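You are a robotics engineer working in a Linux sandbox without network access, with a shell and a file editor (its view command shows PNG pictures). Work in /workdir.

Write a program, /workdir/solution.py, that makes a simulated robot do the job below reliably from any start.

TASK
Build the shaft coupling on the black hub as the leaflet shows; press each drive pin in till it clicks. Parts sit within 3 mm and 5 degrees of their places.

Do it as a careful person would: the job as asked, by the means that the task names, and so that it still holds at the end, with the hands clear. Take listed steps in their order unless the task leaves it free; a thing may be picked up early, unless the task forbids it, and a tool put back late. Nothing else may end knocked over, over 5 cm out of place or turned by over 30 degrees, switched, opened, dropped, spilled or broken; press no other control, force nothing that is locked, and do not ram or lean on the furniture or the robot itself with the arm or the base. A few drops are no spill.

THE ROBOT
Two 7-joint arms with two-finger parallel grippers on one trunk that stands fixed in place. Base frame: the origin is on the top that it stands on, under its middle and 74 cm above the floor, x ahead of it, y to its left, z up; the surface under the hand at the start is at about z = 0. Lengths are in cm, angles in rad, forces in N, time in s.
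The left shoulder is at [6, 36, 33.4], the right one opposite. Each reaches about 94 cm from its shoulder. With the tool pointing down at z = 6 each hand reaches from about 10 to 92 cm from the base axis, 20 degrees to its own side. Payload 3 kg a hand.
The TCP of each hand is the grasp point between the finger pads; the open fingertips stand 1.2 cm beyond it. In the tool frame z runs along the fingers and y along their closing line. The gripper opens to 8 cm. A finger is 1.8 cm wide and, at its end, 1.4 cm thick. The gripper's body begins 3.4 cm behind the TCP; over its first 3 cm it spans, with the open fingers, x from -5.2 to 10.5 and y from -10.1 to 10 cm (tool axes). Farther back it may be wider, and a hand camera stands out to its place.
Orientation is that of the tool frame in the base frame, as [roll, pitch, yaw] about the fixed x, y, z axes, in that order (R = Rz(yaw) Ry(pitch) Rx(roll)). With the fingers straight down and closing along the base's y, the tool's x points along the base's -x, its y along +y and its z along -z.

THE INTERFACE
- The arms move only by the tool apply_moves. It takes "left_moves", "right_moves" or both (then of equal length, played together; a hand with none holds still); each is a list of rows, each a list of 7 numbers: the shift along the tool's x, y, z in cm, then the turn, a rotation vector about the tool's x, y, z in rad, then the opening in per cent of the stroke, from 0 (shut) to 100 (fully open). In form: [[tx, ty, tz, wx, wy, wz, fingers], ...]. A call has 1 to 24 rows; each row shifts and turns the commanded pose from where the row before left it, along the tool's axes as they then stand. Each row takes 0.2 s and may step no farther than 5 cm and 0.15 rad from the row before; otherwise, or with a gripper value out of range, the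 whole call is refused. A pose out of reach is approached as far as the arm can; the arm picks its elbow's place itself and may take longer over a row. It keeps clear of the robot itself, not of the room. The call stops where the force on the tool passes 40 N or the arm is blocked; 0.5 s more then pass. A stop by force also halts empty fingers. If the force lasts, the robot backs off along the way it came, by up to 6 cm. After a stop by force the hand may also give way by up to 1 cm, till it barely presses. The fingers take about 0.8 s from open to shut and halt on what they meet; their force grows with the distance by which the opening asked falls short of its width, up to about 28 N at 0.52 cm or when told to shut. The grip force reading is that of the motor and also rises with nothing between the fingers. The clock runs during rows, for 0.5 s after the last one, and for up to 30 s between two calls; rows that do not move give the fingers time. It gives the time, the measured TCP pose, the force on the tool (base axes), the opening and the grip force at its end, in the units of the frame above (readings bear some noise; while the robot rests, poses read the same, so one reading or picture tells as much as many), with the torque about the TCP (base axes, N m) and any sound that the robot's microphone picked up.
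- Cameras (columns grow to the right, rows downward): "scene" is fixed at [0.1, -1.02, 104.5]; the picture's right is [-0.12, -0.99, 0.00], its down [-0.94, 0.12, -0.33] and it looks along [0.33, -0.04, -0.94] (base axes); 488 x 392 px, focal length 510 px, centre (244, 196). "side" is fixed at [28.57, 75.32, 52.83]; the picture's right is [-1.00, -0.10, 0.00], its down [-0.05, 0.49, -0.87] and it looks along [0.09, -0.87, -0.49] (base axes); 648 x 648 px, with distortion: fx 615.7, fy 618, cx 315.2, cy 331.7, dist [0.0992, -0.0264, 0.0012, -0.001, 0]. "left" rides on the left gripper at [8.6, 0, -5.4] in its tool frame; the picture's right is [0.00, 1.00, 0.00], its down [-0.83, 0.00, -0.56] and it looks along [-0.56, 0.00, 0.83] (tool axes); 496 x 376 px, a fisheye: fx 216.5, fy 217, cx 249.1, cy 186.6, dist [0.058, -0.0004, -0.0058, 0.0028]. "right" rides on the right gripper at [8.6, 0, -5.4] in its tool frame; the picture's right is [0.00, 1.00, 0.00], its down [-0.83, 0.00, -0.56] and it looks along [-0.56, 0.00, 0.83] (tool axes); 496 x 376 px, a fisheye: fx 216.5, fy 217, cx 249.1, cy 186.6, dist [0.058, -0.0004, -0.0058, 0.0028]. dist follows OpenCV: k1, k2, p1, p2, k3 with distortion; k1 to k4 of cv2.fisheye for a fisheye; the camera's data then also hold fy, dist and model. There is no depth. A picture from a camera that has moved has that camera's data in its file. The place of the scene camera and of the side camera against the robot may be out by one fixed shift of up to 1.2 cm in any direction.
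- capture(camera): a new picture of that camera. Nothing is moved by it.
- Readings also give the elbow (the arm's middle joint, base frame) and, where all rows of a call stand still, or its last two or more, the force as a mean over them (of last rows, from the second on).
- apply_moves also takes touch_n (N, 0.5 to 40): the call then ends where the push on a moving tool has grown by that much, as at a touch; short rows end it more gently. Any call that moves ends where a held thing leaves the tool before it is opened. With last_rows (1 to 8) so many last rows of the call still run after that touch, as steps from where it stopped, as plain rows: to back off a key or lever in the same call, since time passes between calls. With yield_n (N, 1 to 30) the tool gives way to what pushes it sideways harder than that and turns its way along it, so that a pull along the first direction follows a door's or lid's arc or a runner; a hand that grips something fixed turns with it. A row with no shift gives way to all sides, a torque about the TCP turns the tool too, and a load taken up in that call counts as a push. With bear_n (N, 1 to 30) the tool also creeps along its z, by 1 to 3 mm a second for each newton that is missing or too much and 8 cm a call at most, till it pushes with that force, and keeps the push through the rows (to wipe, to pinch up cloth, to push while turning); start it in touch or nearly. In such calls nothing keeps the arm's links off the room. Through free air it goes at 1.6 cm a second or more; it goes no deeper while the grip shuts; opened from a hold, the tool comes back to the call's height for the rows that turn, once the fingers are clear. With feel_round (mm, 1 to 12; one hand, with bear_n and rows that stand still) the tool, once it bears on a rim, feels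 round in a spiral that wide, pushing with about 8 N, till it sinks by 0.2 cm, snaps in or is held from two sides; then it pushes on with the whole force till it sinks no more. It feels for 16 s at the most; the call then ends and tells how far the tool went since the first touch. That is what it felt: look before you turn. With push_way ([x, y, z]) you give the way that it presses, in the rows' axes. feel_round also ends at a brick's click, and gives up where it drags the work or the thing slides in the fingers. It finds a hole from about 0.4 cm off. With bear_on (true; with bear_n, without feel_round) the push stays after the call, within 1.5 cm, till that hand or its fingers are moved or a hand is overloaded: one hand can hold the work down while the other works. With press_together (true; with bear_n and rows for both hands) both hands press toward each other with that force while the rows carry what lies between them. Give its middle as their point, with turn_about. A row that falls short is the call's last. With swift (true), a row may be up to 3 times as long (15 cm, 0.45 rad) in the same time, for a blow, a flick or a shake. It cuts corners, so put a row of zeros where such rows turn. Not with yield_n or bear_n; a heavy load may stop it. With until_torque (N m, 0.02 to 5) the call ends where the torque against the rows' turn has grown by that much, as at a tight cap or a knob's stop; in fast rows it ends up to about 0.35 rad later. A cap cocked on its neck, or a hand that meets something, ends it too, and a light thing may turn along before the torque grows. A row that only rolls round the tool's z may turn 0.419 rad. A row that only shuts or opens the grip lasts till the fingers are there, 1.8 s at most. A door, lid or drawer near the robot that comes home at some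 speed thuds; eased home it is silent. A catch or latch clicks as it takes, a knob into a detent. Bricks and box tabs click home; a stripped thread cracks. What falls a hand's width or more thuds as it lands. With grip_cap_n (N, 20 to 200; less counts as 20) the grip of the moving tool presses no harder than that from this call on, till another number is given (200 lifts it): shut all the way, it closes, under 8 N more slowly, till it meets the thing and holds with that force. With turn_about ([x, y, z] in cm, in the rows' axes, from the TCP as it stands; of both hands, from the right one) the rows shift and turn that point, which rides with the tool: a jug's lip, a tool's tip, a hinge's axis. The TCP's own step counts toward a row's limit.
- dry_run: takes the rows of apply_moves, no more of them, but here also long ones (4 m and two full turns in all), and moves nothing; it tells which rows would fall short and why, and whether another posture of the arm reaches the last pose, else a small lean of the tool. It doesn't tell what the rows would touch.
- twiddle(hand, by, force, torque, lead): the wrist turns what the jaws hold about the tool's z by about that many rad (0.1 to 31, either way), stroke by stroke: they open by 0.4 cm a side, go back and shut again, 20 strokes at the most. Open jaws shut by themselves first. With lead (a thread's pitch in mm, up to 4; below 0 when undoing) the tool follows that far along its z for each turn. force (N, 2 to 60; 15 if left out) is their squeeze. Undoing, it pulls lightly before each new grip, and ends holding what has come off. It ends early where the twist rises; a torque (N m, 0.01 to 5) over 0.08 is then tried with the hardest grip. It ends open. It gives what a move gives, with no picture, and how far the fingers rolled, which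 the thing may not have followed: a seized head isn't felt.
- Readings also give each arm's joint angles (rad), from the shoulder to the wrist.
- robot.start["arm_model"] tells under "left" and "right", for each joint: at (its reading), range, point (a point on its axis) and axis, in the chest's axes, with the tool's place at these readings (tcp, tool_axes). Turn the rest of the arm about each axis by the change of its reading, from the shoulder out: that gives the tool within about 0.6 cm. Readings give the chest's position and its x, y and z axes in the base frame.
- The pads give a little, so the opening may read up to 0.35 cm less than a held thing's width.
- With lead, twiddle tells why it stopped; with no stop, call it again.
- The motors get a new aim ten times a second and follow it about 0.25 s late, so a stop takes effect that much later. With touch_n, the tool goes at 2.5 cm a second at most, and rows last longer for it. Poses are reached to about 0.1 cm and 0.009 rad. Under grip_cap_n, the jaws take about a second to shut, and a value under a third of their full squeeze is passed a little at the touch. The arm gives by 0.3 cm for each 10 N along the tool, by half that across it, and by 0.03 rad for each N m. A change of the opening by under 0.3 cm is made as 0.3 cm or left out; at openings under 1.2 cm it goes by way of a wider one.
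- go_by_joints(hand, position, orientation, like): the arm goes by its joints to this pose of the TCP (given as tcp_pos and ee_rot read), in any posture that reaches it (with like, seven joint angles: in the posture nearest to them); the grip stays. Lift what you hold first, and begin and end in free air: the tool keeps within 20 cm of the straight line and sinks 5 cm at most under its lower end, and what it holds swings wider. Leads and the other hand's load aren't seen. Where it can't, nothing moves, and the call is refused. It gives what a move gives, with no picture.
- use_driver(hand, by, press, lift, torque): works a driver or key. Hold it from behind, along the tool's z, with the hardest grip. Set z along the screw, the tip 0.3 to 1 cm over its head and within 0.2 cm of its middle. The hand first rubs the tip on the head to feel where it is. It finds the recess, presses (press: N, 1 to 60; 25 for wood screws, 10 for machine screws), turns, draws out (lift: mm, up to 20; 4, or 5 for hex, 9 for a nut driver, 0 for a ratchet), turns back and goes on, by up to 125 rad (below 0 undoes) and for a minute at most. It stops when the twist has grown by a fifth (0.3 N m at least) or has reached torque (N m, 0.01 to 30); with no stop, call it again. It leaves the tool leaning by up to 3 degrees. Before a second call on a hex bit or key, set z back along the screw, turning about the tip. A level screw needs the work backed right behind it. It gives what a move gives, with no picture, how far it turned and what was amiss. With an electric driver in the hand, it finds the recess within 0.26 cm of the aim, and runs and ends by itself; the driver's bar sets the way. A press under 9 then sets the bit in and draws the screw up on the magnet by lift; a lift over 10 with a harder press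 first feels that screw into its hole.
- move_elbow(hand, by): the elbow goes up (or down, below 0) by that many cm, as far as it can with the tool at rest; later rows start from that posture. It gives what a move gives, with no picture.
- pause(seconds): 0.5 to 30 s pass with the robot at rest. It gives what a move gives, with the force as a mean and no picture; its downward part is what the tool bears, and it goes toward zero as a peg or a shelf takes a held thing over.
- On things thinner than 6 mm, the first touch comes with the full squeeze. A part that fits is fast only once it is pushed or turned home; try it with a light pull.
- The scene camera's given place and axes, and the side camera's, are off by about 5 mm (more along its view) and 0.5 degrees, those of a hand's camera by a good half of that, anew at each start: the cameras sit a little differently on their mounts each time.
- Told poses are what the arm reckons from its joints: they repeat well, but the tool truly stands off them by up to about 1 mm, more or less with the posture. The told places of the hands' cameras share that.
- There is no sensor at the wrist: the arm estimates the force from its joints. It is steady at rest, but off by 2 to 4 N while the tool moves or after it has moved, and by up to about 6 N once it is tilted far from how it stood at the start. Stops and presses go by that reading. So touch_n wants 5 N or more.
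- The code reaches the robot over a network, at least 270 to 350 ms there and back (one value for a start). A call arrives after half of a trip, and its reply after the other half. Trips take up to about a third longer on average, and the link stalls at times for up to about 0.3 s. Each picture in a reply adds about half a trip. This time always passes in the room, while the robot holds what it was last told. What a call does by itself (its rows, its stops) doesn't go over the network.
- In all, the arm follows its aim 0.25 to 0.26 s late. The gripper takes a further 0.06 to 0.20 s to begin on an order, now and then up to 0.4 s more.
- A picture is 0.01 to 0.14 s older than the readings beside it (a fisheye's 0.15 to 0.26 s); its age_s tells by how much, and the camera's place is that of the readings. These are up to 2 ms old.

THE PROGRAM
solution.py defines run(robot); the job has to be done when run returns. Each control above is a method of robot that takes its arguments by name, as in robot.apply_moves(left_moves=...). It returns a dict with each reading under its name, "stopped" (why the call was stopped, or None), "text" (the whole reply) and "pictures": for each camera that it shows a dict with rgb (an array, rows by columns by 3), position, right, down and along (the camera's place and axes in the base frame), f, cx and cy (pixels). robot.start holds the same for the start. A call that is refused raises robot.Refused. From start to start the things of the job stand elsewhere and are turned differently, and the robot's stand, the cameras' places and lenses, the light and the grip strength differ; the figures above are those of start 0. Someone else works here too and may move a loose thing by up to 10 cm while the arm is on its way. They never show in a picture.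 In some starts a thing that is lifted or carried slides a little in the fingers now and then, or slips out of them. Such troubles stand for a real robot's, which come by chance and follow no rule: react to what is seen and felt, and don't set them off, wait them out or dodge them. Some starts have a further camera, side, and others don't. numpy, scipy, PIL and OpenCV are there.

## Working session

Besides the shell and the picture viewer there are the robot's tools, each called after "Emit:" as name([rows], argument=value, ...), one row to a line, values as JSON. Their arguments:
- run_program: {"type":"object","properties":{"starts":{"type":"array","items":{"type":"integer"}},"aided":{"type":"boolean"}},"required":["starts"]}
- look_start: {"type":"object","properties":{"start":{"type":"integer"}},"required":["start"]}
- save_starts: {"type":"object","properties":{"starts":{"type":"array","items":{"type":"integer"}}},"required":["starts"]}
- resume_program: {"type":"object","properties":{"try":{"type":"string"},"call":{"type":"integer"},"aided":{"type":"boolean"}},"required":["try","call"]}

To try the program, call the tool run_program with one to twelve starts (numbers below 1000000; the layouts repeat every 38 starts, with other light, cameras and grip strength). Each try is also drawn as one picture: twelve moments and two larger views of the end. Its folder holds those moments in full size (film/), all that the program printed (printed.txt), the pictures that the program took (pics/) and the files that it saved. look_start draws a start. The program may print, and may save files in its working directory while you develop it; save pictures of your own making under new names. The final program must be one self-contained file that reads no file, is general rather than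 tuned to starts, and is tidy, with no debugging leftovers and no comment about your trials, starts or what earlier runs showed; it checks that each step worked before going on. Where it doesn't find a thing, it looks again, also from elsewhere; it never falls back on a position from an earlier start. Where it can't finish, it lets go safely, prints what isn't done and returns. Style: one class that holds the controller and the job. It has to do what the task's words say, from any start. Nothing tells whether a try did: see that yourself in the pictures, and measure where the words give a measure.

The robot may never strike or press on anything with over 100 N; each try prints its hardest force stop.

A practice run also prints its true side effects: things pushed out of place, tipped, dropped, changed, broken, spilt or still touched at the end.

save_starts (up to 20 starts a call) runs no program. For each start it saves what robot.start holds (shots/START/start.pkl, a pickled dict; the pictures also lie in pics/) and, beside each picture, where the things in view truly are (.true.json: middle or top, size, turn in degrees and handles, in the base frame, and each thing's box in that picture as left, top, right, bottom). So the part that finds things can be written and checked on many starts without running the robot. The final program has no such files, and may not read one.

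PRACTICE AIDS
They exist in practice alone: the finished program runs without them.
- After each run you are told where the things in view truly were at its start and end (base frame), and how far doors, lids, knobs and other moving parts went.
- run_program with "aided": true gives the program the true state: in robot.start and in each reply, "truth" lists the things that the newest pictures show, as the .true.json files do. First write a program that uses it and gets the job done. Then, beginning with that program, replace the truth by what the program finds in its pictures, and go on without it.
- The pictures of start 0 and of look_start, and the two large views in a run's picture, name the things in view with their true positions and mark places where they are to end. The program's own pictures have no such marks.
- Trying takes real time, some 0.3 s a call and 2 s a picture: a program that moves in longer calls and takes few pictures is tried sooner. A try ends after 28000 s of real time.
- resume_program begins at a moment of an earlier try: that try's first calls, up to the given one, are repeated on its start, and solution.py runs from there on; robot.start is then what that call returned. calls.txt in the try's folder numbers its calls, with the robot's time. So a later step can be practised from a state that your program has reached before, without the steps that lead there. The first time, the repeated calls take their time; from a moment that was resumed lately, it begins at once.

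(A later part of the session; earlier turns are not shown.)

View /workdir/v/a.png

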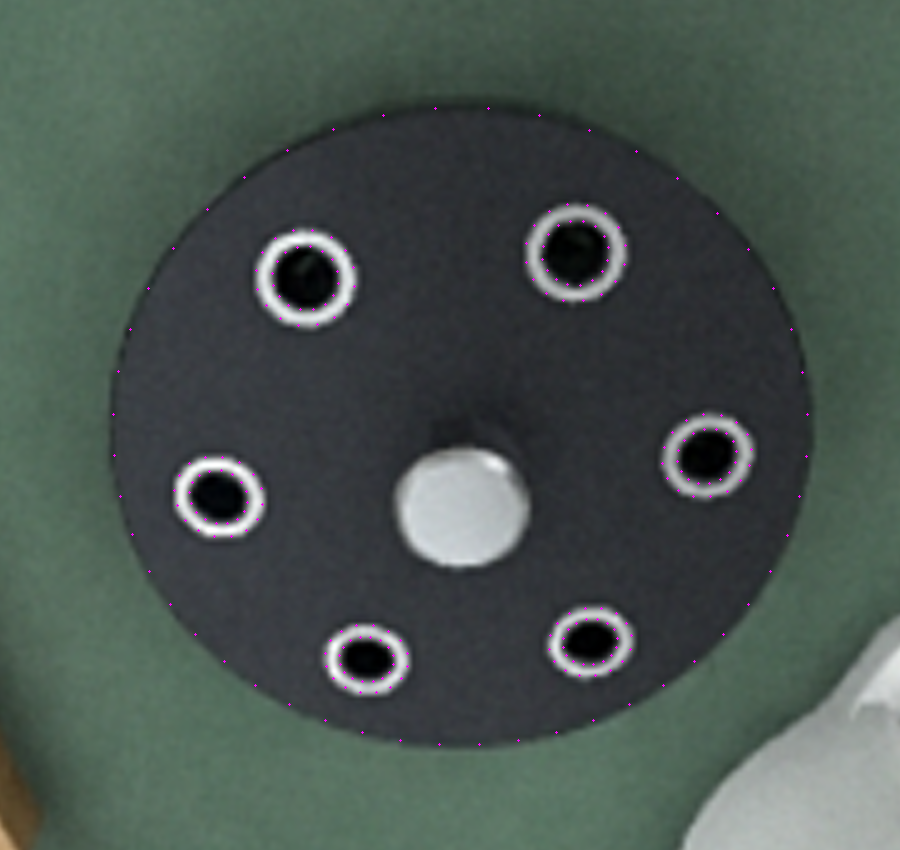

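```bash
cd /workdir; ls; cat build.sh; wc -l src/*; cat src/a_head.py
```

```text
base.py
base2.py
build.sh
cam.py
core.py
exp.py
fix3.npy
k0.py
kin.py
meas.py
off.py
pics
proxy.py
runs
shots
solution.py
src
st.py
start0
t.py
t2.py
tools.py
v
#!/bin/bash
# build.sh [extra files]: assemble solution.py from src/
cd /workdir
python3 - "$@" <<'PY'
import sys,glob
head=open('src/a_head.py').read(); i=head.index('\n\nclass CouplingBuilder')
s=head[:i]+open('src/a_vision.py').read()+head[i:]+''.join(open(f).read() for f in sorted(glob.glob('src/[b-y]_*.py')))
open('core.py','w').write(s)
for f in sys.argv[1:]: s+=open(f).read()
if len(sys.argv)>1: open('solution.py','w').write(s)
PY
  120 src/a_head.py
  118 src/a_vision.py
  184 src/b_motion.py
  121 src/c_see.py
  543 total
"""Builds the pin-and-buffer shaft coupling on the black hub. Lengths in cm, angles in rad."""
from types import SimpleNamespace as Record

import cv2
import numpy as np
from scipy.optimize import least_squares
from scipy.spatial.transform import Rotation

OTHER = {"left": "right", "right": "left"}
UP = np.array([0.0, 0.0, 1.0])
SIXTH = np.pi / 3

# The arm: upper arm, forearm and wrist-to-TCP offsets, each in its own link's axes.
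UPPER_ARM, FOREARM, HAND = np.array([[8.25, 0, 31.6], [-8.25, 0, 38.4], [-8.8, 0, 20.7]])
STROKE = 8.0
TIP = 1.2

# The parts. The "cover" is the silver driven hub.
HUB_RADIUS, FLANGE_UNDER, FACE, BOLT_RADIUS = 6.8, 2.0, 3.8, 4.7
SPIGOT_RADIUS, SPIGOT_TOP = 1.2, 5.4
PIN_LENGTH, PIN_SHANK, PIN_RADIUS, PIN_THIN, PIN_TOP = 4.5, 3.0, 0.7, 0.5, 6.85
COVER_PLATE, COVER_HOLE, BOSS_RADIUS, BOSS_TOP = 1.75, 1.39, 2.25, 4.6
RACK_TOP, LEAFLET_TOP, LEAFLET_LEAN = 2.0, 27.0, 0.55
RINGS = {
    "spacer": Record(radius=2.3, bore=1.22, height=0.9, seat=FACE, grip=1.45),
    "collar": Record(radius=1.2, bore=0.74, height=0.8, seat=FACE, grip=1.4),
    "buffer": Record(radius=1.3, bore=0.73, height=2.0, seat=FACE + 0.8, grip=2.0),
}
TABLE = Record(near=-5.0, far=79.0, side=62.0)


def turn_y(a):
    c, s, o = np.cos(a), np.sin(a), np.zeros_like(a)
    return np.stack([c, o, s, o, o + 1, o, -s, o, c], -1).reshape(np.shape(a) + (3, 3))


def turn_z(a):
    c, s, o = np.cos(a), np.sin(a), np.zeros_like(a)
    return np.stack([c, -s, o, s, c, o, o, o, o + 1], -1).reshape(np.shape(a) + (3, 3))


def wrap(a, period=2 * np.pi):
    return (a + period / 2) % period - period / 2


def heading(a):
    return np.stack([np.cos(a), np.sin(a), np.zeros_like(a)], -1)


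def at(xy, z=0.0):
    return np.array([xy[0], xy[1], z], float)


def apart(a, b):
    return float(np.hypot(a[0] - b[0], a[1] - b[1]))


def downward(azimuth, tilt=0.0):
    """Tool axes with the fingers down and the camera toward azimuth; tilt raises the camera."""
    return turn_z(float(azimuth)) @ np.diag([1.0, -1.0, -1.0]) @ turn_y(float(tilt))


def block(xy, top, radius=0.0, half=(0.0, 0.0), yaw=0.0, bottom=-9.0, lean=0.0):
    """An obstacle: an upright box with rounded corners, leaning along its own x."""
    return [xy[0], xy[1], yaw, half[0], half[1], radius, bottom, top, lean]


def gaps(balls, blocks):
    """For each set of balls (..., n, 4), the least distance to any of the blocks."""
    least = np.full(balls.shape[:-2], 99.0)
    low, high = balls[..., :3].reshape(-1, 3).min(0) - 12, balls[..., :3].reshape(-1, 3).max(0) + 12
    for x, y, yaw, hx, hy, radius, bottom, top, lean in blocks:
        span = np.hypot(hx, hy) + radius + abs(lean) * top
        if not (low[0] - span < x < high[0] + span and low[1] - span < y < high[1] + span and low[2] < top):
            continue
        dx, dy, z = balls[..., 0] - x, balls[..., 1] - y, balls[..., 2]
        u = (np.abs(dx * np.cos(yaw) + dy * np.sin(yaw) - lean * z) - hx) / np.hypot(1, lean)
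        v = np.abs(dy * np.cos(yaw) - dx * np.sin(yaw)) - hy
        side = np.hypot(np.maximum(u, 0), np.maximum(v, 0)) + np.minimum(np.maximum(u, v), 0) - radius
        over = np.maximum(z - top, bottom - z)
        gap = np.hypot(np.maximum(side, 0), np.maximum(over, 0)) + np.minimum(np.maximum(side, over), 0)
        least = np.minimum(least, (gap - balls[..., 3]).min(-1))
    return least


def placed(balls, position, axes):
    """Tool-frame balls (n, 4) in the base frame, for one pose or a stack of poses."""
    centres = np.asarray(position)[..., None, :] + balls[:, :3] @ np.swapaxes(axes, -1, -2)
    return np.concatenate([centres, np.broadcast_to(balls[:, 3:], centres.shape[:-1] + (1,))], -1)


def finger_balls(opening):
    return np.array([[x, side * (opening / 2 + share * min(2.65, 1.4 + 0.35 * (TIP - z))), z, 0.0]
                     for z in (TIP, 0.5, -0.3, -1.2, -2.3, -3.4) for x in (-0.9, 0, 0.9)
                     for share in (0, 0.33, 0.67, 1) for side in (-1, 1)])


BODY = np.array([[x, y, z, 1.0] for x, z in ((-1.3, -4.4), (1.3, -4.4), (-2.2, -7), (2.2, -7), (-2.2, -9), (2.2, -9))
                 for y in np.linspace(-9.3, 9.3, 13)]
                + [[-4.7, y, z, 0.6] for y in (-1.5, 0, 1.5) for z in (-4.9, -6.3, -7.7, -9)]
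                + [[8.6, 0, -6.3, 2.6], [6, 0, -9, 2], [0, 0, -13, 5.5], [0, 0, -18, 5.5], [0, 0, -24, 5.5]])


class CouplingBuilder:
    def __init__(self, robot):
        self.robot = robot
        self.reading = robot.start
        self.arms = {}
        for hand in OTHER:
            model = robot.start["arm_model"][hand]
            way = np.sign(model["axis"][0][2])
            low, high = np.array(model["range"]).T
            self.arms[hand] = Record(
                shoulder=np.array(model["point"][0]) + robot.start["chest position"], low=low, high=high,
                signs=np.array([way, 1, way, 1, way, 1, way]), aim=self.pose(hand), opening=STROKE,
                load=None, parked=False, lens_fix=np.zeros(6), table_colour=np.array([80.0, 98.0, 83.0]))
        self.parts = []
        self.hub = self.rack = None
        self.leaflet = block((70, 0), LEAFLET_TOP, half=(20, TABLE.side))
        self.out_of_reach = []
```

```bash
cd /workdir; cat src/b_motion.py
```

```text
    # ------------------------------------------------------------------ kinematics

    def pose(self, hand):
        axes = Rotation.from_euler("xyz", self.reading[hand + "_ee_rot"]).as_matrix()
        return np.array(self.reading[hand + "_tcp_pos"], float), axes

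    def joints(self, hand):
        return np.array(self.reading[hand + "_joint angles"], float)

    def forward(self, hand, joints):
        """TCP, tool axes and balls along the links, for one posture or a stack of them."""
        arm = self.arms[hand]
        q = np.moveaxis(np.asarray(joints) * arm.signs, -1, 0)
        upper = turn_z(q[0]) @ turn_y(q[1]) @ turn_z(q[2])
        fore = upper @ turn_y(q[3])
        palm = fore @ turn_z(q[4]) @ turn_y(q[5])
        elbow = arm.shoulder + upper @ UPPER_ARM
        wrist = elbow + fore @ FOREARM
        centres = np.stack([(arm.shoulder + elbow) / 2] + [elbow + (wrist - elbow) * k / 4 for k in range(5)], -2)
        links = np.concatenate([centres, np.full(centres.shape[:-1] + (1,), 8.0)], -1)
        return wrist + palm @ HAND, palm @ turn_z(q[6]), links

    def postures(self, hand, position, axes):
        """The postures that reach a pose, found by sweeping the last joint."""
        arm = self.arms[hand]
        q7 = np.linspace(arm.low[6], arm.high[6], 96) * arm.signs[6]
        palm = axes @ turn_z(-q7)
        reach = position - palm @ HAND - arm.shoulder
        a, b = np.linalg.norm(UPPER_ARM), np.linalg.norm(FOREARM)
        with np.errstate(invalid="ignore"):
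            q4 = (np.arctan2(UPPER_ARM[0], UPPER_ARM[2]) - np.arctan2(FOREARM[0], FOREARM[2])
                  + np.arccos(((reach ** 2).sum(-1) - a * a - b * b) / (2 * a * b)))
            seen = turn_y(-q4) @ UPPER_ARM + FOREARM
            u, v, w = np.einsum("nij,ni->jn", palm, reach)
            spread = np.arccos(seen[:, 2] / np.hypot(u, w))
        found = []
        for flip in (1, -1):
            q6 = wrap(np.arctan2(-u, w) + flip * spread)
            q5 = wrap(np.arctan2(0, seen[:, 0]) - np.arctan2(v, u * np.cos(q6) + w * np.sin(q6)))
            upper = palm @ turn_y(-q6) @ turn_z(-q5) @ turn_y(-q4)
            for e in (1, -1):
                found.append(np.stack([np.arctan2(e * upper[:, 1, 2], e * upper[:, 0, 2]),
                                       e * np.arccos(np.clip(upper[:, 2, 2], -1, 1)),
                                       np.arctan2(e * upper[:, 2, 1], -e * upper[:, 2, 0]), q4, q5, q6, q7], -1))
        found = np.concatenate(found) * arm.signs
        return found[((found > arm.low + 0.08) & (found < arm.high - 0.08)).all(1)]

    def easiest(self, hand, position, axes, near=None):
        """The least strained posture for a pose and its strain, or (None, inf)."""
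        arm = self.arms[hand]
        q = self.postures(hand, position, axes)
        if not len(q):
            return None, np.inf
        slack = np.minimum(q - arm.low, arm.high - q)
        strain = q[:, 2] ** 2 + 0.5 * q[:, 4] ** 2 + (np.maximum(0, 0.6 - slack) ** 2) @ [8, 8, 8, 4, 8, 8, 8]
        best = (strain if near is None else strain + 5 * ((q - near) ** 2).sum(1)).argmin()
        return q[best], strain[best]

    # ------------------------------------------------------------------ obstacles

    def fixtures(self):
        """The robot's mast and arm bases, the wall, the leaflet and the rack."""
        blocks = [block((0, 0), 8, 5.3), block((-2.5, 0), 12.3, half=(9.6, 2.8), bottom=9.5),
                  block((1.7, 0), 100, 2.5, lean=-0.17), block((TABLE.far + 20, 0), 200, half=(20, 200)), self.leaflet]
        for arm in self.arms.values():
            blocks.append(block(arm.shoulder - [3, 0, 0], 14, 6, half=(5.5, 3.5)))
            blocks.append(block(arm.shoulder, 42, 8))
        return blocks + (self.rack or [])

    def obstacles(self, without=None):
        return self.fixtures()

    def travel_blocks(self, hand):
        """Everything that a travelling arm has to keep clear of, the other arm included."""
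        position, axes, links = self.forward(OTHER[hand], self.joints(OTHER[hand]))
        balls = np.concatenate([links, placed(BODY[::3], position, axes), placed(BODY[-5:], position, axes)])
        return (self.obstacles() + [block((0, 0), 0, half=(200, 200))]
                + [block(b, b[2] + b[3], b[3], bottom=b[2] - b[3]) for b in balls])

    def tool_balls(self, hand):
        arm = self.arms[hand]
        balls = [BODY, finger_balls(arm.opening)]
        if arm.load == "cover":
            balls.append([[*(6 * heading(a))[:2], 2.8, 1.2] for a in np.arange(0, 6.2, 0.3)])
        elif arm.load:
            balls.append([[0, 0, 2.2, 2.3]])
        return np.concatenate(balls)

    # ------------------------------------------------------------------ motion

    def take_reply(self, hand, reply):
        self.reading = reply
        self.arms[hand].parked = False
        if reply["stopped"] or "out of reach" in reply["text"]:
            self.arms[hand].aim = self.pose(hand)

    def move(self, hand, position=None, axes=None, step=4.0, rest=0, **options):
        """Straight line to a pose; tells whether it ran through."""
        arm = self.arms[hand]
        start, turned = arm.aim
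        position = start if position is None else np.asarray(position, float)
        axes = turned if axes is None else axes
        turn = Rotation.from_matrix(turned.T @ axes).as_rotvec()
        count = int(np.ceil(max(np.linalg.norm(position - start) / step, np.linalg.norm(turn) / 0.12, 1e-6)))
        fingers = 100 * arm.opening / STROKE
        rows = []
        for _ in range(count):
            rows.append([*(turned.T @ (position - start) / count).tolist(), *(turn / count).tolist(), fingers])
            turned = turned @ Rotation.from_rotvec(turn / count).as_matrix()
        rows += [[0, 0, 0, 0, 0, 0, fingers]] * rest
        arm.aim = position, axes
        self.heard = ""
        for first in range(0, len(rows), 24):
            self.take_reply(hand, self.robot.apply_moves(**{hand + "_moves": rows[first:first + 24]}, **options))
            self.heard += self.reading["text"]
            if arm.aim[0] is not position:
                return False
        return True

    def shift(self, hand, by, **options):
        return self.move(hand, self.arms[hand].aim[0] + by, **options)

    def set_fingers(self, hand, opening, rest=1, **options):
        self.arms[hand].opening = float(np.clip(opening, 0, STROKE))
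        return self.move(hand, rest=rest, **options)

    def way_is_clear(self, hand, postures, blocks):
        path = np.concatenate([np.linspace(a, b, int(np.abs(b - a).max() / 0.06) + 2)
                               for a, b in zip(postures, postures[1:])])
        position, axes, links = self.forward(hand, path)
        gap = gaps(np.concatenate([placed(self.tool_balls(hand), position, axes), links[:, 2:]], 1), blocks)
        from_start, from_goal = (np.linalg.norm(position - position[k], axis=1) for k in (0, -1))
        wanted = np.minimum(3.0, np.minimum(gap[0] + 0.15 * from_start, gap[-1] + 0.15 * from_goal) - 0.3)
        return (gap >= wanted).all()

    def follow(self, hand, start, goal, splits=2):
        """One leg by the joints; a leg that the robot refuses is halved."""
        position, axes, _ = self.forward(hand, goal)
        try:
            reply = self.robot.go_by_joints(hand=hand, position=position.tolist(), like=goal.tolist(),
                                            orientation=Rotation.from_matrix(axes).as_euler("xyz").tolist())
        except self.robot.Refused:
            middle = (start + goal) / 2
            return splits > 0 and self.follow(hand, start, middle, splits - 1) and self.follow(hand, middle, goal, splits - 1)
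        self.arms[hand].aim = position, axes
        self.take_reply(hand, reply)
        if reply["stopped"]:
            raise RuntimeError(f"the {hand} arm was stopped on its way: {reply['stopped']}")
        return True

    def travel(self, hand, position, axes, alone=True):
        """Through free air to a pose, over higher points if the direct way is not clear."""
        if alone:
            self.park(OTHER[hand])
        goal, _ = self.easiest(hand, position, axes)
        blocks = self.travel_blocks(hand)
        side = np.sign(self.arms[hand].shoulder[1])
        high_point, _ = self.easiest(hand, at((38, 18 * side), 40), downward(np.pi))
        for lift_here, lift_there, detour in ((0, 0, 0), (6, 6, 0), (0, 14, 0), (14, 0, 0), (14, 14, 0), (0, 0, 1),
                                              (25, 25, 0), (14, 14, 1), (25, 25, 1)):
            if goal is None:
                break
            start = self.joints(hand)
            here = self.pose(hand)
            route = [start]
            if lift_here:
                route.append(self.easiest(hand, here[0] + lift_here * UP, here[1], start)[0])
            if detour:
                route.append(high_point)
            if lift_there:
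                route.append(self.easiest(hand, position + lift_there * UP, axes, goal)[0])
            route = [q for q in route if q is not None] + [goal]
            if self.way_is_clear(hand, route, blocks) and all(self.follow(hand, a, b) for a, b in zip(route, route[1:])):
                return
        self.out_of_reach.append((hand, position, axes))
        raise RuntimeError(f"the {hand} arm finds no way to {np.round(position)}")

    def park(self, hand):
        arm = self.arms[hand]
        if not arm.parked:
            side = np.sign(arm.shoulder[1])
            self.travel(hand, at(arm.shoulder + [34, 18 * side, 0], 42), downward(np.pi + 0.3 * side), alone=False)
            arm.parked = True
```

```bash
cd /workdir; cat src/a_vision.py src/c_see.py
```

```text
def corrected(view, fix):
    """The view with its camera shifted and turned by a small correction in the camera's own axes."""
    position, axes = view.told
    return Record(**{**vars(view), "position": position + axes @ fix[:3],
                     "axes": axes @ Rotation.from_rotvec(fix[3:]).as_matrix()})


def project(view, points):
    local = (points - view.position) @ view.axes
    off_axis = np.hypot(local[..., 0], local[..., 1]) + 1e-9
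    angle = np.arctan2(off_axis, local[..., 2])
    radius = angle * np.polyval([*view.dist[::-1], 1], np.minimum(angle, 1.5) ** 2)
    return local[..., :2] * (radius / off_axis)[..., None] * view.focal + view.centre


def sample(image, pixels):
    pixels = np.asarray(pixels, np.float32)
    flat = pixels if pixels.ndim == 3 else pixels.reshape(1, -1, 2)
    return cv2.remap(image, flat[..., 0], flat[..., 1], cv2.INTER_LINEAR).reshape(pixels.shape[:-1] + image.shape[2:])


def top_view(view, centre, half, z, cell):
    """A square of the level plane at height z: its points and which colours the view shows there."""
    x, y = (np.arange(max(c - half, low), max(min(c + half, high), low + 1), cell)
            for c, low, high in zip(centre, (TABLE.near, -TABLE.side), (TABLE.far, TABLE.side)))
    points = np.stack(np.meshgrid(x, y, [z], indexing="ij"), -1)[:, :, 0]
    return points, colours(view, points)


def colours(view, points):
    """Which materials show at the points, from colour ratios against the green top."""
    warm, cool, light = np.moveaxis(sample(view.ratios, project(view, points)), -1, 0)
    grey = (warm > 0.09) & (warm < 0.36) & (cool > -0.02) & (warm + cool > 0.19)
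    return Record(table=(np.abs(warm) < 0.1) & (np.abs(cool) < 0.09) & (light > -2) & (light != 0),
                  pale=grey & (light > -0.3), dark=grey & (cool > 0.1) & (light <= -0.3), buffer=warm > 0.75,
                  collar=(warm > 0.12) & (cool < -0.16) & (cool < -0.95 * warm),
                  wood=(warm > 0.25) & (warm < 0.8) & (cool < -0.3 * warm) & (cool > -0.95 * warm))


def stencil(cell, reach):
    steps = np.arange(-np.ceil(reach / cell), np.ceil(reach / cell) + 1) * cell
    return np.meshgrid(steps, steps, indexing="ij")


def share(mask, shape):
    """At every cell, the share of the stencil's shape that the mask fills."""
    return cv2.filter2D(mask.astype(np.float32), -1, shape.astype(np.float32) / shape.sum(), borderType=cv2.BORDER_CONSTANT)


def peaks(score, least, cells):
    """Cells where the score passes `least` and is the highest within so many cells, best first."""
    score = score.copy()
    while score.max() > least:
        i, j = np.unravel_index(score.argmax(), score.shape)
        yield i, j, float(score[i, j])
        cv2.circle(score, (int(j), int(i)), int(cells), -1.0, -1)


def circle(centre, radius, count=32):
    outward = heading(np.arange(count) * 2 * np.pi / count)
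    return centre + radius * outward, outward


def outline(view, xy, radius, bottom, top, count=32):
    """The silhouette of an upright cylinder: its top rim on the far side, its foot on the near side."""
    points, outward = circle(at(xy), radius, count)
    points[:, 2] = np.where(((points - view.position) * outward).sum(1) > 0, top, bottom)
    return points, outward


def pin_outline(view, centre, way):
    """The silhouette of a pin, `way` leading from its thick end to its thin one."""
    stations = np.r_[np.linspace(0.3, PIN_SHANK - 0.3, 7), np.linspace(PIN_SHANK + 0.3, PIN_LENGTH - 0.3, 4)]
    spine = centre + np.outer(stations - PIN_LENGTH / 2, way)
    radii = np.where(stations < PIN_SHANK, PIN_RADIUS, PIN_THIN)[:, None]
    sight = centre - view.position
    across = np.cross(way, sight) / np.linalg.norm(np.cross(way, sight))
    points, outward = [spine + radii * across, spine - radii * across], [across + 0 * spine, -across + 0 * spine]
    for sign, radius in ((-1, PIN_RADIUS - 0.1), (1, PIN_THIN - 0.1)):
        end = centre + sign * way * PIN_LENGTH / 2
        bulge = np.cross(across, way) * -np.sign(sign * way @ (end - view.position))
        angles = np.linspace(-0.7, 0.7, 5)[:, None]
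        points.append(end + radius * (np.cos(angles) * bulge + np.sin(angles) * across))
        outward.append(sign * way + 0 * angles)
    return np.concatenate(points), np.concatenate(outward)


def edge_near(view, points, outward, ink, reach):
    """Where the ink falls off most steeply near each outline point: pixels, directions, and whether it does."""
    pixels = project(view, points)
    ways = project(view, points + 0.02 * outward) - pixels
    ways /= np.linalg.norm(ways, axis=1, keepdims=True)
    steps = np.arange(-reach - 0.75, reach + 0.8, 0.25)
    profile = sample(view.inks[ink], pixels[:, None] + steps[:, None] * ways[:, None])
    fall = profile[:, :-6] - profile[:, 6:]
    best = fall[:, 1:-1].argmax(1) + 1
    before, peak, after = (fall[np.arange(len(best)), best + k] for k in (-1, 0, 1))
    offset = steps[best + 3] + 0.125 * np.clip((before - after) / np.minimum(before - 2 * peak + after, -1e-6), -1, 1)
    return pixels + offset[:, None] * ways, ways, (peak > 0.15) & (peak >= np.maximum(before, after))


def fit_edges(model, guess, spread, reaches=(5, 3, 2, 2)):
    """Fits model(x) -> [(view, points, outward, ink)] to the edges in the pictures.

    Returns x and how well it fits, from 0 to 1."""
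    x = guess = np.array(guess, float)
    for reach in reaches:
        edges = [edge_near(*outline, reach) for outline in model(x)]

        def misses(x):
            return np.concatenate([((project(view, points) - pixels) * ways).sum(1)[seen]
                                   for (view, points, _, _), (pixels, ways, seen) in zip(model(x), edges)])

        x = least_squares(lambda x: np.r_[misses(x), 0.3 * (x - guess) / spread], x, x_scale=spread,
                          loss="cauchy", f_scale=reach / 4, max_nfev=12).x
    return x, np.exp(-misses(x) ** 2).sum() / sum(len(seen) for _, _, seen in edges)

    # ------------------------------------------------------------------ seeing

    def view_of(self, hand, picture):
        arm = self.arms[hand]
        rgb = cv2.GaussianBlur(picture["rgb"].astype(np.float32), (0, 0), 0.6) + 4
        green = (rgb[..., 1] > 1.05 * np.maximum(rgb[..., 0], rgb[..., 2])) & (rgb[..., 1] > 30)
        if green.sum() > 3000:
            arm.table_colour = np.median(rgb[green], 0)
        red, green, blue = np.moveaxis(rgb / arm.table_colour, -1, 0).astype(np.float32)
        warm, cool = np.log(red / green), np.log(blue / green)
        grey = np.clip((warm + cool) / 0.36, 0, 1)
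        axes = Rotation.from_matrix(np.transpose([picture[k] for k in ("right", "down", "along")])).as_matrix()
        view = Record(hand=hand, tool=self.pose(hand), opening=self.reading[hand + "_width"],
                      told=(np.array(picture["position"], float), axes), dist=np.array(picture["dist"]),
                      focal=np.array([picture["f"], picture["fy"]]), centre=np.array([picture["cx"], picture["cy"]]),
                      ratios=np.dstack([warm, cool, np.log(green)]),
                      inks={"light": green, "shade": -green, "grey": grey, "green": -grey,
                            "buffer": red - green, "collar": (red + green) / 2 - blue})
        return corrected(view, arm.lens_fix)

    def look(self, hand):
        return self.view_of(hand, self.robot.capture(camera=hand)["pictures"][hand])

    def spot_discs(self, view, kind):
        """The black hub or the cover in a view, as a list of at most one part."""
        z, cell = FACE if kind == "hub" else COVER_PLATE, 0.25
        points, seen = top_view(view, view.position, 1.1 * view.position[2] + 8, z, cell)
        mask = seen.dark if kind == "hub" else seen.pale
        r = np.hypot(*stencil(cell, 8.6))
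        around = (r > 7.5) & (r < 8.5)
        score = (share(mask, ((r > 6.1) & (r < 6.7)) | ((r > 2.4) & (r < 3.1))) - share(mask, around)
                 - (share(seen.table, around) < 0.4))
        for i, j, value in peaks(score, 0.55, 40):
            angles = np.arange(120) * np.pi / 60
            rings = points[i, j] + np.multiply.outer(BOLT_RADIUS + np.linspace(-0.7, 0.7, 5), heading(angles))
            found = colours(view, rings)
            holes = ~(found.dark if kind == "hub" else found.pale)
            sixfold = (holes * np.exp(6j * angles)).mean()
            if abs(sixfold) > 0.06:
                return [Record(kind=kind, xy=points[i, j, :2], yaw=np.angle(sixfold) / 6, score=value)]
        return []

    def spot_parts(self, view):
        """The loose parts that a view shows on the table."""
        cell = 0.125
        points, seen = top_view(view, view.position, 1.1 * view.position[2] + 3, 0.8, cell)
        x, y = stencil(cell, 3.4)
        r = np.hypot(x, y)
        parts = self.spot_discs(view, "cover")
        for kind, mask, margin in (("spacer", seen.pale, 0.5), ("collar", seen.collar, 0.45), ("buffer", seen.buffer, 0.8)):
            ring = RINGS[kind]
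            wall = (r > ring.bore + 0.1) & (r < ring.radius - 0.05)
            around = (r > ring.radius + margin) & (r < ring.radius + margin + 0.5)
            score = share(mask, wall) - share(mask, around) - (share(seen.table, around) < 0.4)
            if kind == "spacer":
                score -= share(mask, r < 0.8)
            parts += [Record(kind=kind, xy=points[i, j, :2], yaw=0.0, score=value)
                      for i, j, value in peaks(score, 0.6, 2.2 / cell)]
        scores, yaws = [], np.arange(12) * np.pi / 12
        for yaw in yaws:
            along, across = np.abs(x * np.cos(yaw) + y * np.sin(yaw)), np.abs(y * np.cos(yaw) - x * np.sin(yaw))
            outside = np.maximum(along - PIN_LENGTH / 2, across - 0.6)
            scores.append(share(seen.pale, outside < -0.05) - share(seen.pale, (outside > 0.25) & (outside < 0.8)))
        score = np.max(scores, 0) - (share(seen.table, (r > 2.4) & (r < 3.2)) < 0.4)
        for i, j, value in peaks(score, 0.6, 1.6 / cell):
            pin = Record(kind="pin", xy=points[i, j, :2], yaw=yaws[np.argmax([s[i, j] for s in scores])], score=value)
            spine = points[i, j] + np.outer(np.linspace(-2, 2, 9), heading(pin.yaw))
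            beside = [colours(view, spine + side * heading(pin.yaw + np.pi / 2)).pale.mean() for side in (-1.3, 1.3)]
            beyond = colours(view, points[i, j] + np.outer([-3.1, 3.1], heading(pin.yaw))).pale
            taken = any(apart(p.xy, pin.xy) < {"spacer": 2.7, "cover": 7.2}.get(p.kind, 0) for p in parts)
            if max(beside) < 0.5 and not beyond.all() and not taken and self.in_sight(view, pin.xy):
                parts.append(pin)
        parts = [p for p in parts if p.kind == "cover" or self.in_sight(view, p.xy)]
        return [p for p in (self.measure([view], p) for p in parts) if p.fit > 0.5]

    def in_sight(self, view, xy, z=0.8):
        """Whether a place on the table shows in the view, not too slantwise and not hidden."""
        point = at(xy, z)
        sight = view.position - point
        if apart(view.position, xy) > 1.25 * sight[2] or abs(xy[1]) > TABLE.side - 2:
            return False
        ray = point + np.outer(np.arange(0, 1, 0.5 / np.linalg.norm(sight)), sight)
        x, y, z = ((ray - view.tool[0]) @ view.tool[1]).T
        in_hand = (np.abs(x) < 1.2) & (np.abs(np.abs(y) - view.opening / 2 - 1.2) < 1.5) & (z < TIP + 0.3)
        in_hand |= (np.abs(x) < 3.2) & (np.abs(y) < 10.5) & (z < -3)
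        pixel = project(view, point) - view.centre
        return (not in_hand.any() and np.hypot(*pixel) < 235 and pixel[1] > 12 - view.centre[1]
                and gaps(np.c_[ray, np.zeros(len(ray))], self.fixtures() + self.hub_blocks(False)) > -0.1)

    def part_outlines(self, view, kind, xy, yaw, rise=0.0):
        if kind == "pin":
            return [(view, *pin_outline(view, at(xy, PIN_RADIUS + rise), heading(yaw)), "grey")]
        if kind == "cover":
            outlines = [(view, *outline(view, xy, HUB_RADIUS, rise, rise + COVER_PLATE, 48), "grey")]
            for k in range(6):
                centre = at(xy, rise + COVER_PLATE) + BOLT_RADIUS * heading(yaw + k * SIXTH)
                outlines.append((view, *circle(centre, COVER_HOLE, 16), "shade"))
            return outlines
        ring = RINGS[kind]
        return [(view, *outline(view, xy, ring.radius, rise, rise + ring.height), "grey" if kind == "spacer" else kind)]

    def measure(self, views, part):
        """The part fitted to its edges in the views; two views also tell how far it lies off the reckoned height."""
        fits = []
        for yaw in (part.yaw, part.yaw + np.pi)[:1 + (part.kind == "pin" and len(views) == 1)]:
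            fits.append(fit_edges(lambda x: [o for v in views for o in self.part_outlines(v, part.kind, x[:2], *x[2:])],
                                  [*part.xy, yaw, 0], [0.5, 0.5, 0.2, 0.15 if len(views) > 1 else 0.001], (4, 2.5, 2)))
        x, fit = max(fits, key=lambda f: f[1])
        return Record(**{**vars(part), "xy": x[:2], "yaw": x[2], "rise": x[3], "fit": fit,
                         "range": np.linalg.norm(views[0].position - at(x))})

    def hub_blocks(self, fine):
        return [] if self.hub is None else [block(self.hub.xy, FACE, HUB_RADIUS)]

    def hub_outlines(self, view, xy, yaw, rise=0.0):
        outlines = [(view, *outline(view, xy, HUB_RADIUS, rise + FLANGE_UNDER, rise + FACE, 48), "grey")]
        for k in range(6):
            centre = at(xy, rise + FACE) + BOLT_RADIUS * heading(yaw + k * SIXTH)
            outlines += [(view, *circle(centre, 0.863, 16), "light"), (view, *circle(centre, 0.6, 16), "shade")]
        return outlines
```

```bash
cd /workdir; cat proxy.py; echo ------; cat exp.py; echo ------; cat off.py; echo -----; cat t.py; echo -----; cat t2.py; ls runs
```

```text
import pickle, time, traceback
class Proxy:
    def __init__(s,robot):
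        s._r=robot; s.start=robot.start; s.Refused=robot.Refused; s.out=open('out.txt','w',buffering=1); s.n=0; s.truth=robot.start.get('truth'); s.b=None
    def note(s,*a): print(*a,file=s.out)
    def __getattr__(s,name):
        def f(**k):
            import sys
            fr=sys._getframe(1); who=[]
            while fr and fr.f_code.co_name not in('run','build'):
                if fr.f_code.co_name[0]!='<': who.append(fr.f_code.co_name)
                fr=fr.f_back
            who='/'.join(who[::-1])
            h=k.get('hand') or k.get('camera') or ('left' if 'left_moves' in k else 'right')
            try: r=getattr(s._r,name)(**k)
            except s.Refused as e:
                s.note('   REFUSED',who,h,np.round(k.get('position',0),1),np.round(k.get('like',0),2),str(e)[:150]); raise
            s.n+=1; s.truth=r.get('truth',s.truth)
            if name=='capture': s.note(s.n,who,h,'PIC'); return r
            ex=[l[:170] for l in r['text'].split('\n') if not l.startswith(('left_','right_','chest','time','left joints','right joints','stops so','head pan'))]
            if name=='dry_run': s.note(s.n,who,h,ex); return r
            s.note(s.n,r['time_s'],who,h[0],r[h+'_tcp_pos'],'F',r[h+'_contact_force'],'w',r[h+'_width'],r[h+'_grip_force'],*([np.round(r[h+'_joint angles'],1)] if name=='go_by_joints' else []),*ex,s.inhand(r,h))
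            return r
        return f
    def inhand(s,r,h):
        if not s.truth or not s.b or not s.b.arms[h].load: return ''
        p=np.array(r[h+'_tcp_pos']); R=Rotation.from_euler('xyz',r[h+'_ee_rot']).as_matrix()
        t=min(s.truth,key=lambda t:np.linalg.norm(t['centre']-p))
        return f"<{t['name'][-6:]} {np.round(R.T@(t['centre']-p),2)} {t['tilt']}>" if np.linalg.norm(t['centre']-p)<4 else ''
------
def run(robot):
    robot=Proxy(robot); b=CouplingBuilder(robot)
    for h in OTHER: b.move(h,at(b.pose(h)[0],40))
    b.travel('right',at((30,5),20),downward(-2.1))
    rng=np.random.default_rng(0); L=[]
    while len(L)<220:
        z=rng.choice([1.4,6,14,30]); p=np.array([rng.uniform(2,30),rng.uniform(-25,48),z]); R=downward(rng.uniform(-3.14,3.14))
        q,s=b.easiest('right',p,R)
        if s>4: continue
        links=b.forward('right',q)[2]
        B=np.concatenate([placed(b.tool_balls('right'),p,R),links[2:]])
        g=[float(gaps(B,[k])) for k in b.fixtures()]
        if not -2<min(g)<7: continue
        p0,R0=b.arms['right'].aim
        r=robot.dry_run(right_moves=[[*(R0.T@(p-p0)).tolist(),*Rotation.from_matrix(R0.T@R).as_rotvec().tolist(),100]])
        L.append((p,R,q,g,r['text']))
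    pickle.dump(L,open('log.pkl','wb'))
    for p,R in ((at((20,19),31),downward(-1.9,.55)),(at((37,32),6),downward(-2,.55))):
        try: b.follow('right',b.joints('right'),b.easiest('right',p,R)[0],0)
        except RuntimeError: pass
------
from core import *; from tools import *
import time,glob,collections
np.set_printoptions(precision=3,suppress=True,linewidth=170)
class R: pass
def builder(n):
    r=R(); r.start=pickle.load(open(f'shots/{n%38}/start.pkl','rb')); return CouplingBuilder(r)
def view(b,l):
    b.reading=dict(b.reading); h=l['hand']; b.reading[h+'_tcp_pos']=l['pose'][0]; b.reading[h+'_ee_rot']=Rotation.from_matrix(l['pose'][1]).as_euler('xyz'); b.reading[h+'_width']=l['opening']
    return b.view_of(h,l['pic'])
def draw(v,outs,rgb,k=3):
    im=cv2.resize(rgb[...,::-1],None,fx=k,fy=k,interpolation=cv2.INTER_CUBIC)
    for o in outs:
        for u in project(v,o[1]): cv2.circle(im,tuple(((u+.5)*k-.5).round().astype(int).tolist()),1,(255,0,255),-1)
    return im
-----
from off import *
ims=[]; E=collections.defaultdict(list)
for n in (10,2,3,9):
    b=builder(n); L=pickle.load(open(f'runs/010_start{n}/log.pkl','rb')); b.leaflet=block((0,0),-5)
    T={(t['name'],*t['centre']):t for l in L for t in l['truth']}.values()
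    th=[t for t in T if t['name']=='driving hub'][0]
    for h in OTHER:
        V=[view(b,l) for l in L if l['hand']==h and l['tag']=='hub']
        hub=b.spot_discs(V[-1],'hub')[0]; t0=time.time()
        x,f=fit_edges(lambda x:[o for v in V for o in b.hub_outlines(corrected(v,x[3:]),x[:2],x[2])],[*hub.xy,hub.yaw,0,0,0,0,0,0],[.5,.5,.1,.3,.3,.3,.005,.005,.005],(8,5,3,2,2))
        print(n,h,len(V),x[:2]-th['centre'][:2],round(wrap(np.degrees(x[2])-th['yaw'],60),1),x[3:6],np.degrees(x[6:]),round(f,2),round(time.time()-t0,1))
        b.arms[h].lens_fix=x[3:]
        print('   per view',[ (fit_edges(lambda y:b.hub_outlines(corrected(v,x[3:]),y[:2],*y[2:]),[*x[:3],0],[.5,.5,.1,.3])[0]-[*x[:3],0]) for v in V])
    b.hub=hub
    im=np.zeros((440,640,3),np.uint8); P=lambda xy:(int(320-xy[1]*5),int(400-xy[0]*5))
    for t in T: cv2.circle(im,P(t['centre']),12,(90,90,90),1)
    for l in L:
        t0=time.time(); v=view(b,l); ps=b.spot_parts(v); dt=time.time()-t0
        for p in ps:
            c={'pin':(255,255,255),'collar':(0,220,220),'buffer':(0,0,255),'spacer':(200,255,200),'cover':(255,150,0),'hub':(255,0,255)}[p.kind]
            cv2.circle(im,P(p.xy),2,c,-1)
            if p.kind in('pin','hub','cover'): cv2.line(im,P(p.xy),P(p.xy+4*heading(p.yaw)[:2]),c,1)
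            t=min(T,key=lambda t:apart(t['centre'],p.xy))
            if apart(t['centre'],p.xy)<1.5: E[p.kind].append([apart(t['centre'],p.xy),p.fit,p.range,abs(wrap(np.degrees(p.yaw)-t['yaw'],60 if p.kind=='cover' else 360))])
    ims.append(im)
for k,e in E.items(): print(k,len(e),*[np.percentile(np.array(e)[:,i],[5,50,95,100]) for i in range(4 if k in('pin','cover') else 3)])
print(dt); montage(ims,2,'v/a.png',1.2)
-----
from off import *
def outl(view,xy,yaw,g,dz=0):
    o=[(view,*outline(view,xy,g[0],g[1]+dz,FACE+dz,48),"grey")]
    for k in range(6):
        c=at(xy,FACE+dz)+g[2]*heading(yaw+k*SIXTH)
        o+=[(view,*circle(c+g[5]*UP,g[3],16),"light"),(view,*circle(c+g[5]*UP,g[4],16),"shade")]
    return o
A=[]
for n in (10,2,3,9):
    b=builder(n); L=pickle.load(open(f'runs/010_start{n}/log.pkl','rb'))
    T={(t['name'],*t['centre']):t for l in L for t in l['truth']}.values()
    th=[t for t in T if t['name']=='driving hub'][0]
    for h in OTHER:
        V=[view(b,l) for l in L if l['hand']==h and l['tag']=='hub']
        hub=b.spot_discs(V[-1],'hub')[0]
        x,f=fit_edges(lambda x:[o for v in V for o in outl(corrected(v,x[3:9]),x[:2],x[2],x[9:])],[*hub.xy,hub.yaw,0,0,0,0,0,0,6.8,2,4.7,.863,.6,0],[.5,.5,.1,.3,.3,.3,.005,.005,.005,1,1,1,1,1,1],(8,5,3,2,2))
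        print(n,h,len(V),x[:2]-th['centre'][:2],x[3:6],np.degrees(x[6:9]),x[9:],round(f,2)); A.append(x[9:])
print(np.median(A,0))
l=[l for l in L if l['hand']==h and l['tag']=='hub'][1]; v=corrected(V[1],x[3:9])
cv2.imwrite('v/a.png',draw(v,outl(v,x[:2],x[2],x[9:]),l['pic']['rgb'],5)[300:1150,800:1700])
003_start0
004_start0
005_start0
006_start0
007_start1
007_start2
007_start3
007_start4
007_start5
007_start6
007_start7
007_start8
008_start0
009_start0
010_start10
010_start2
010_start3
010_start9
011_start0
```

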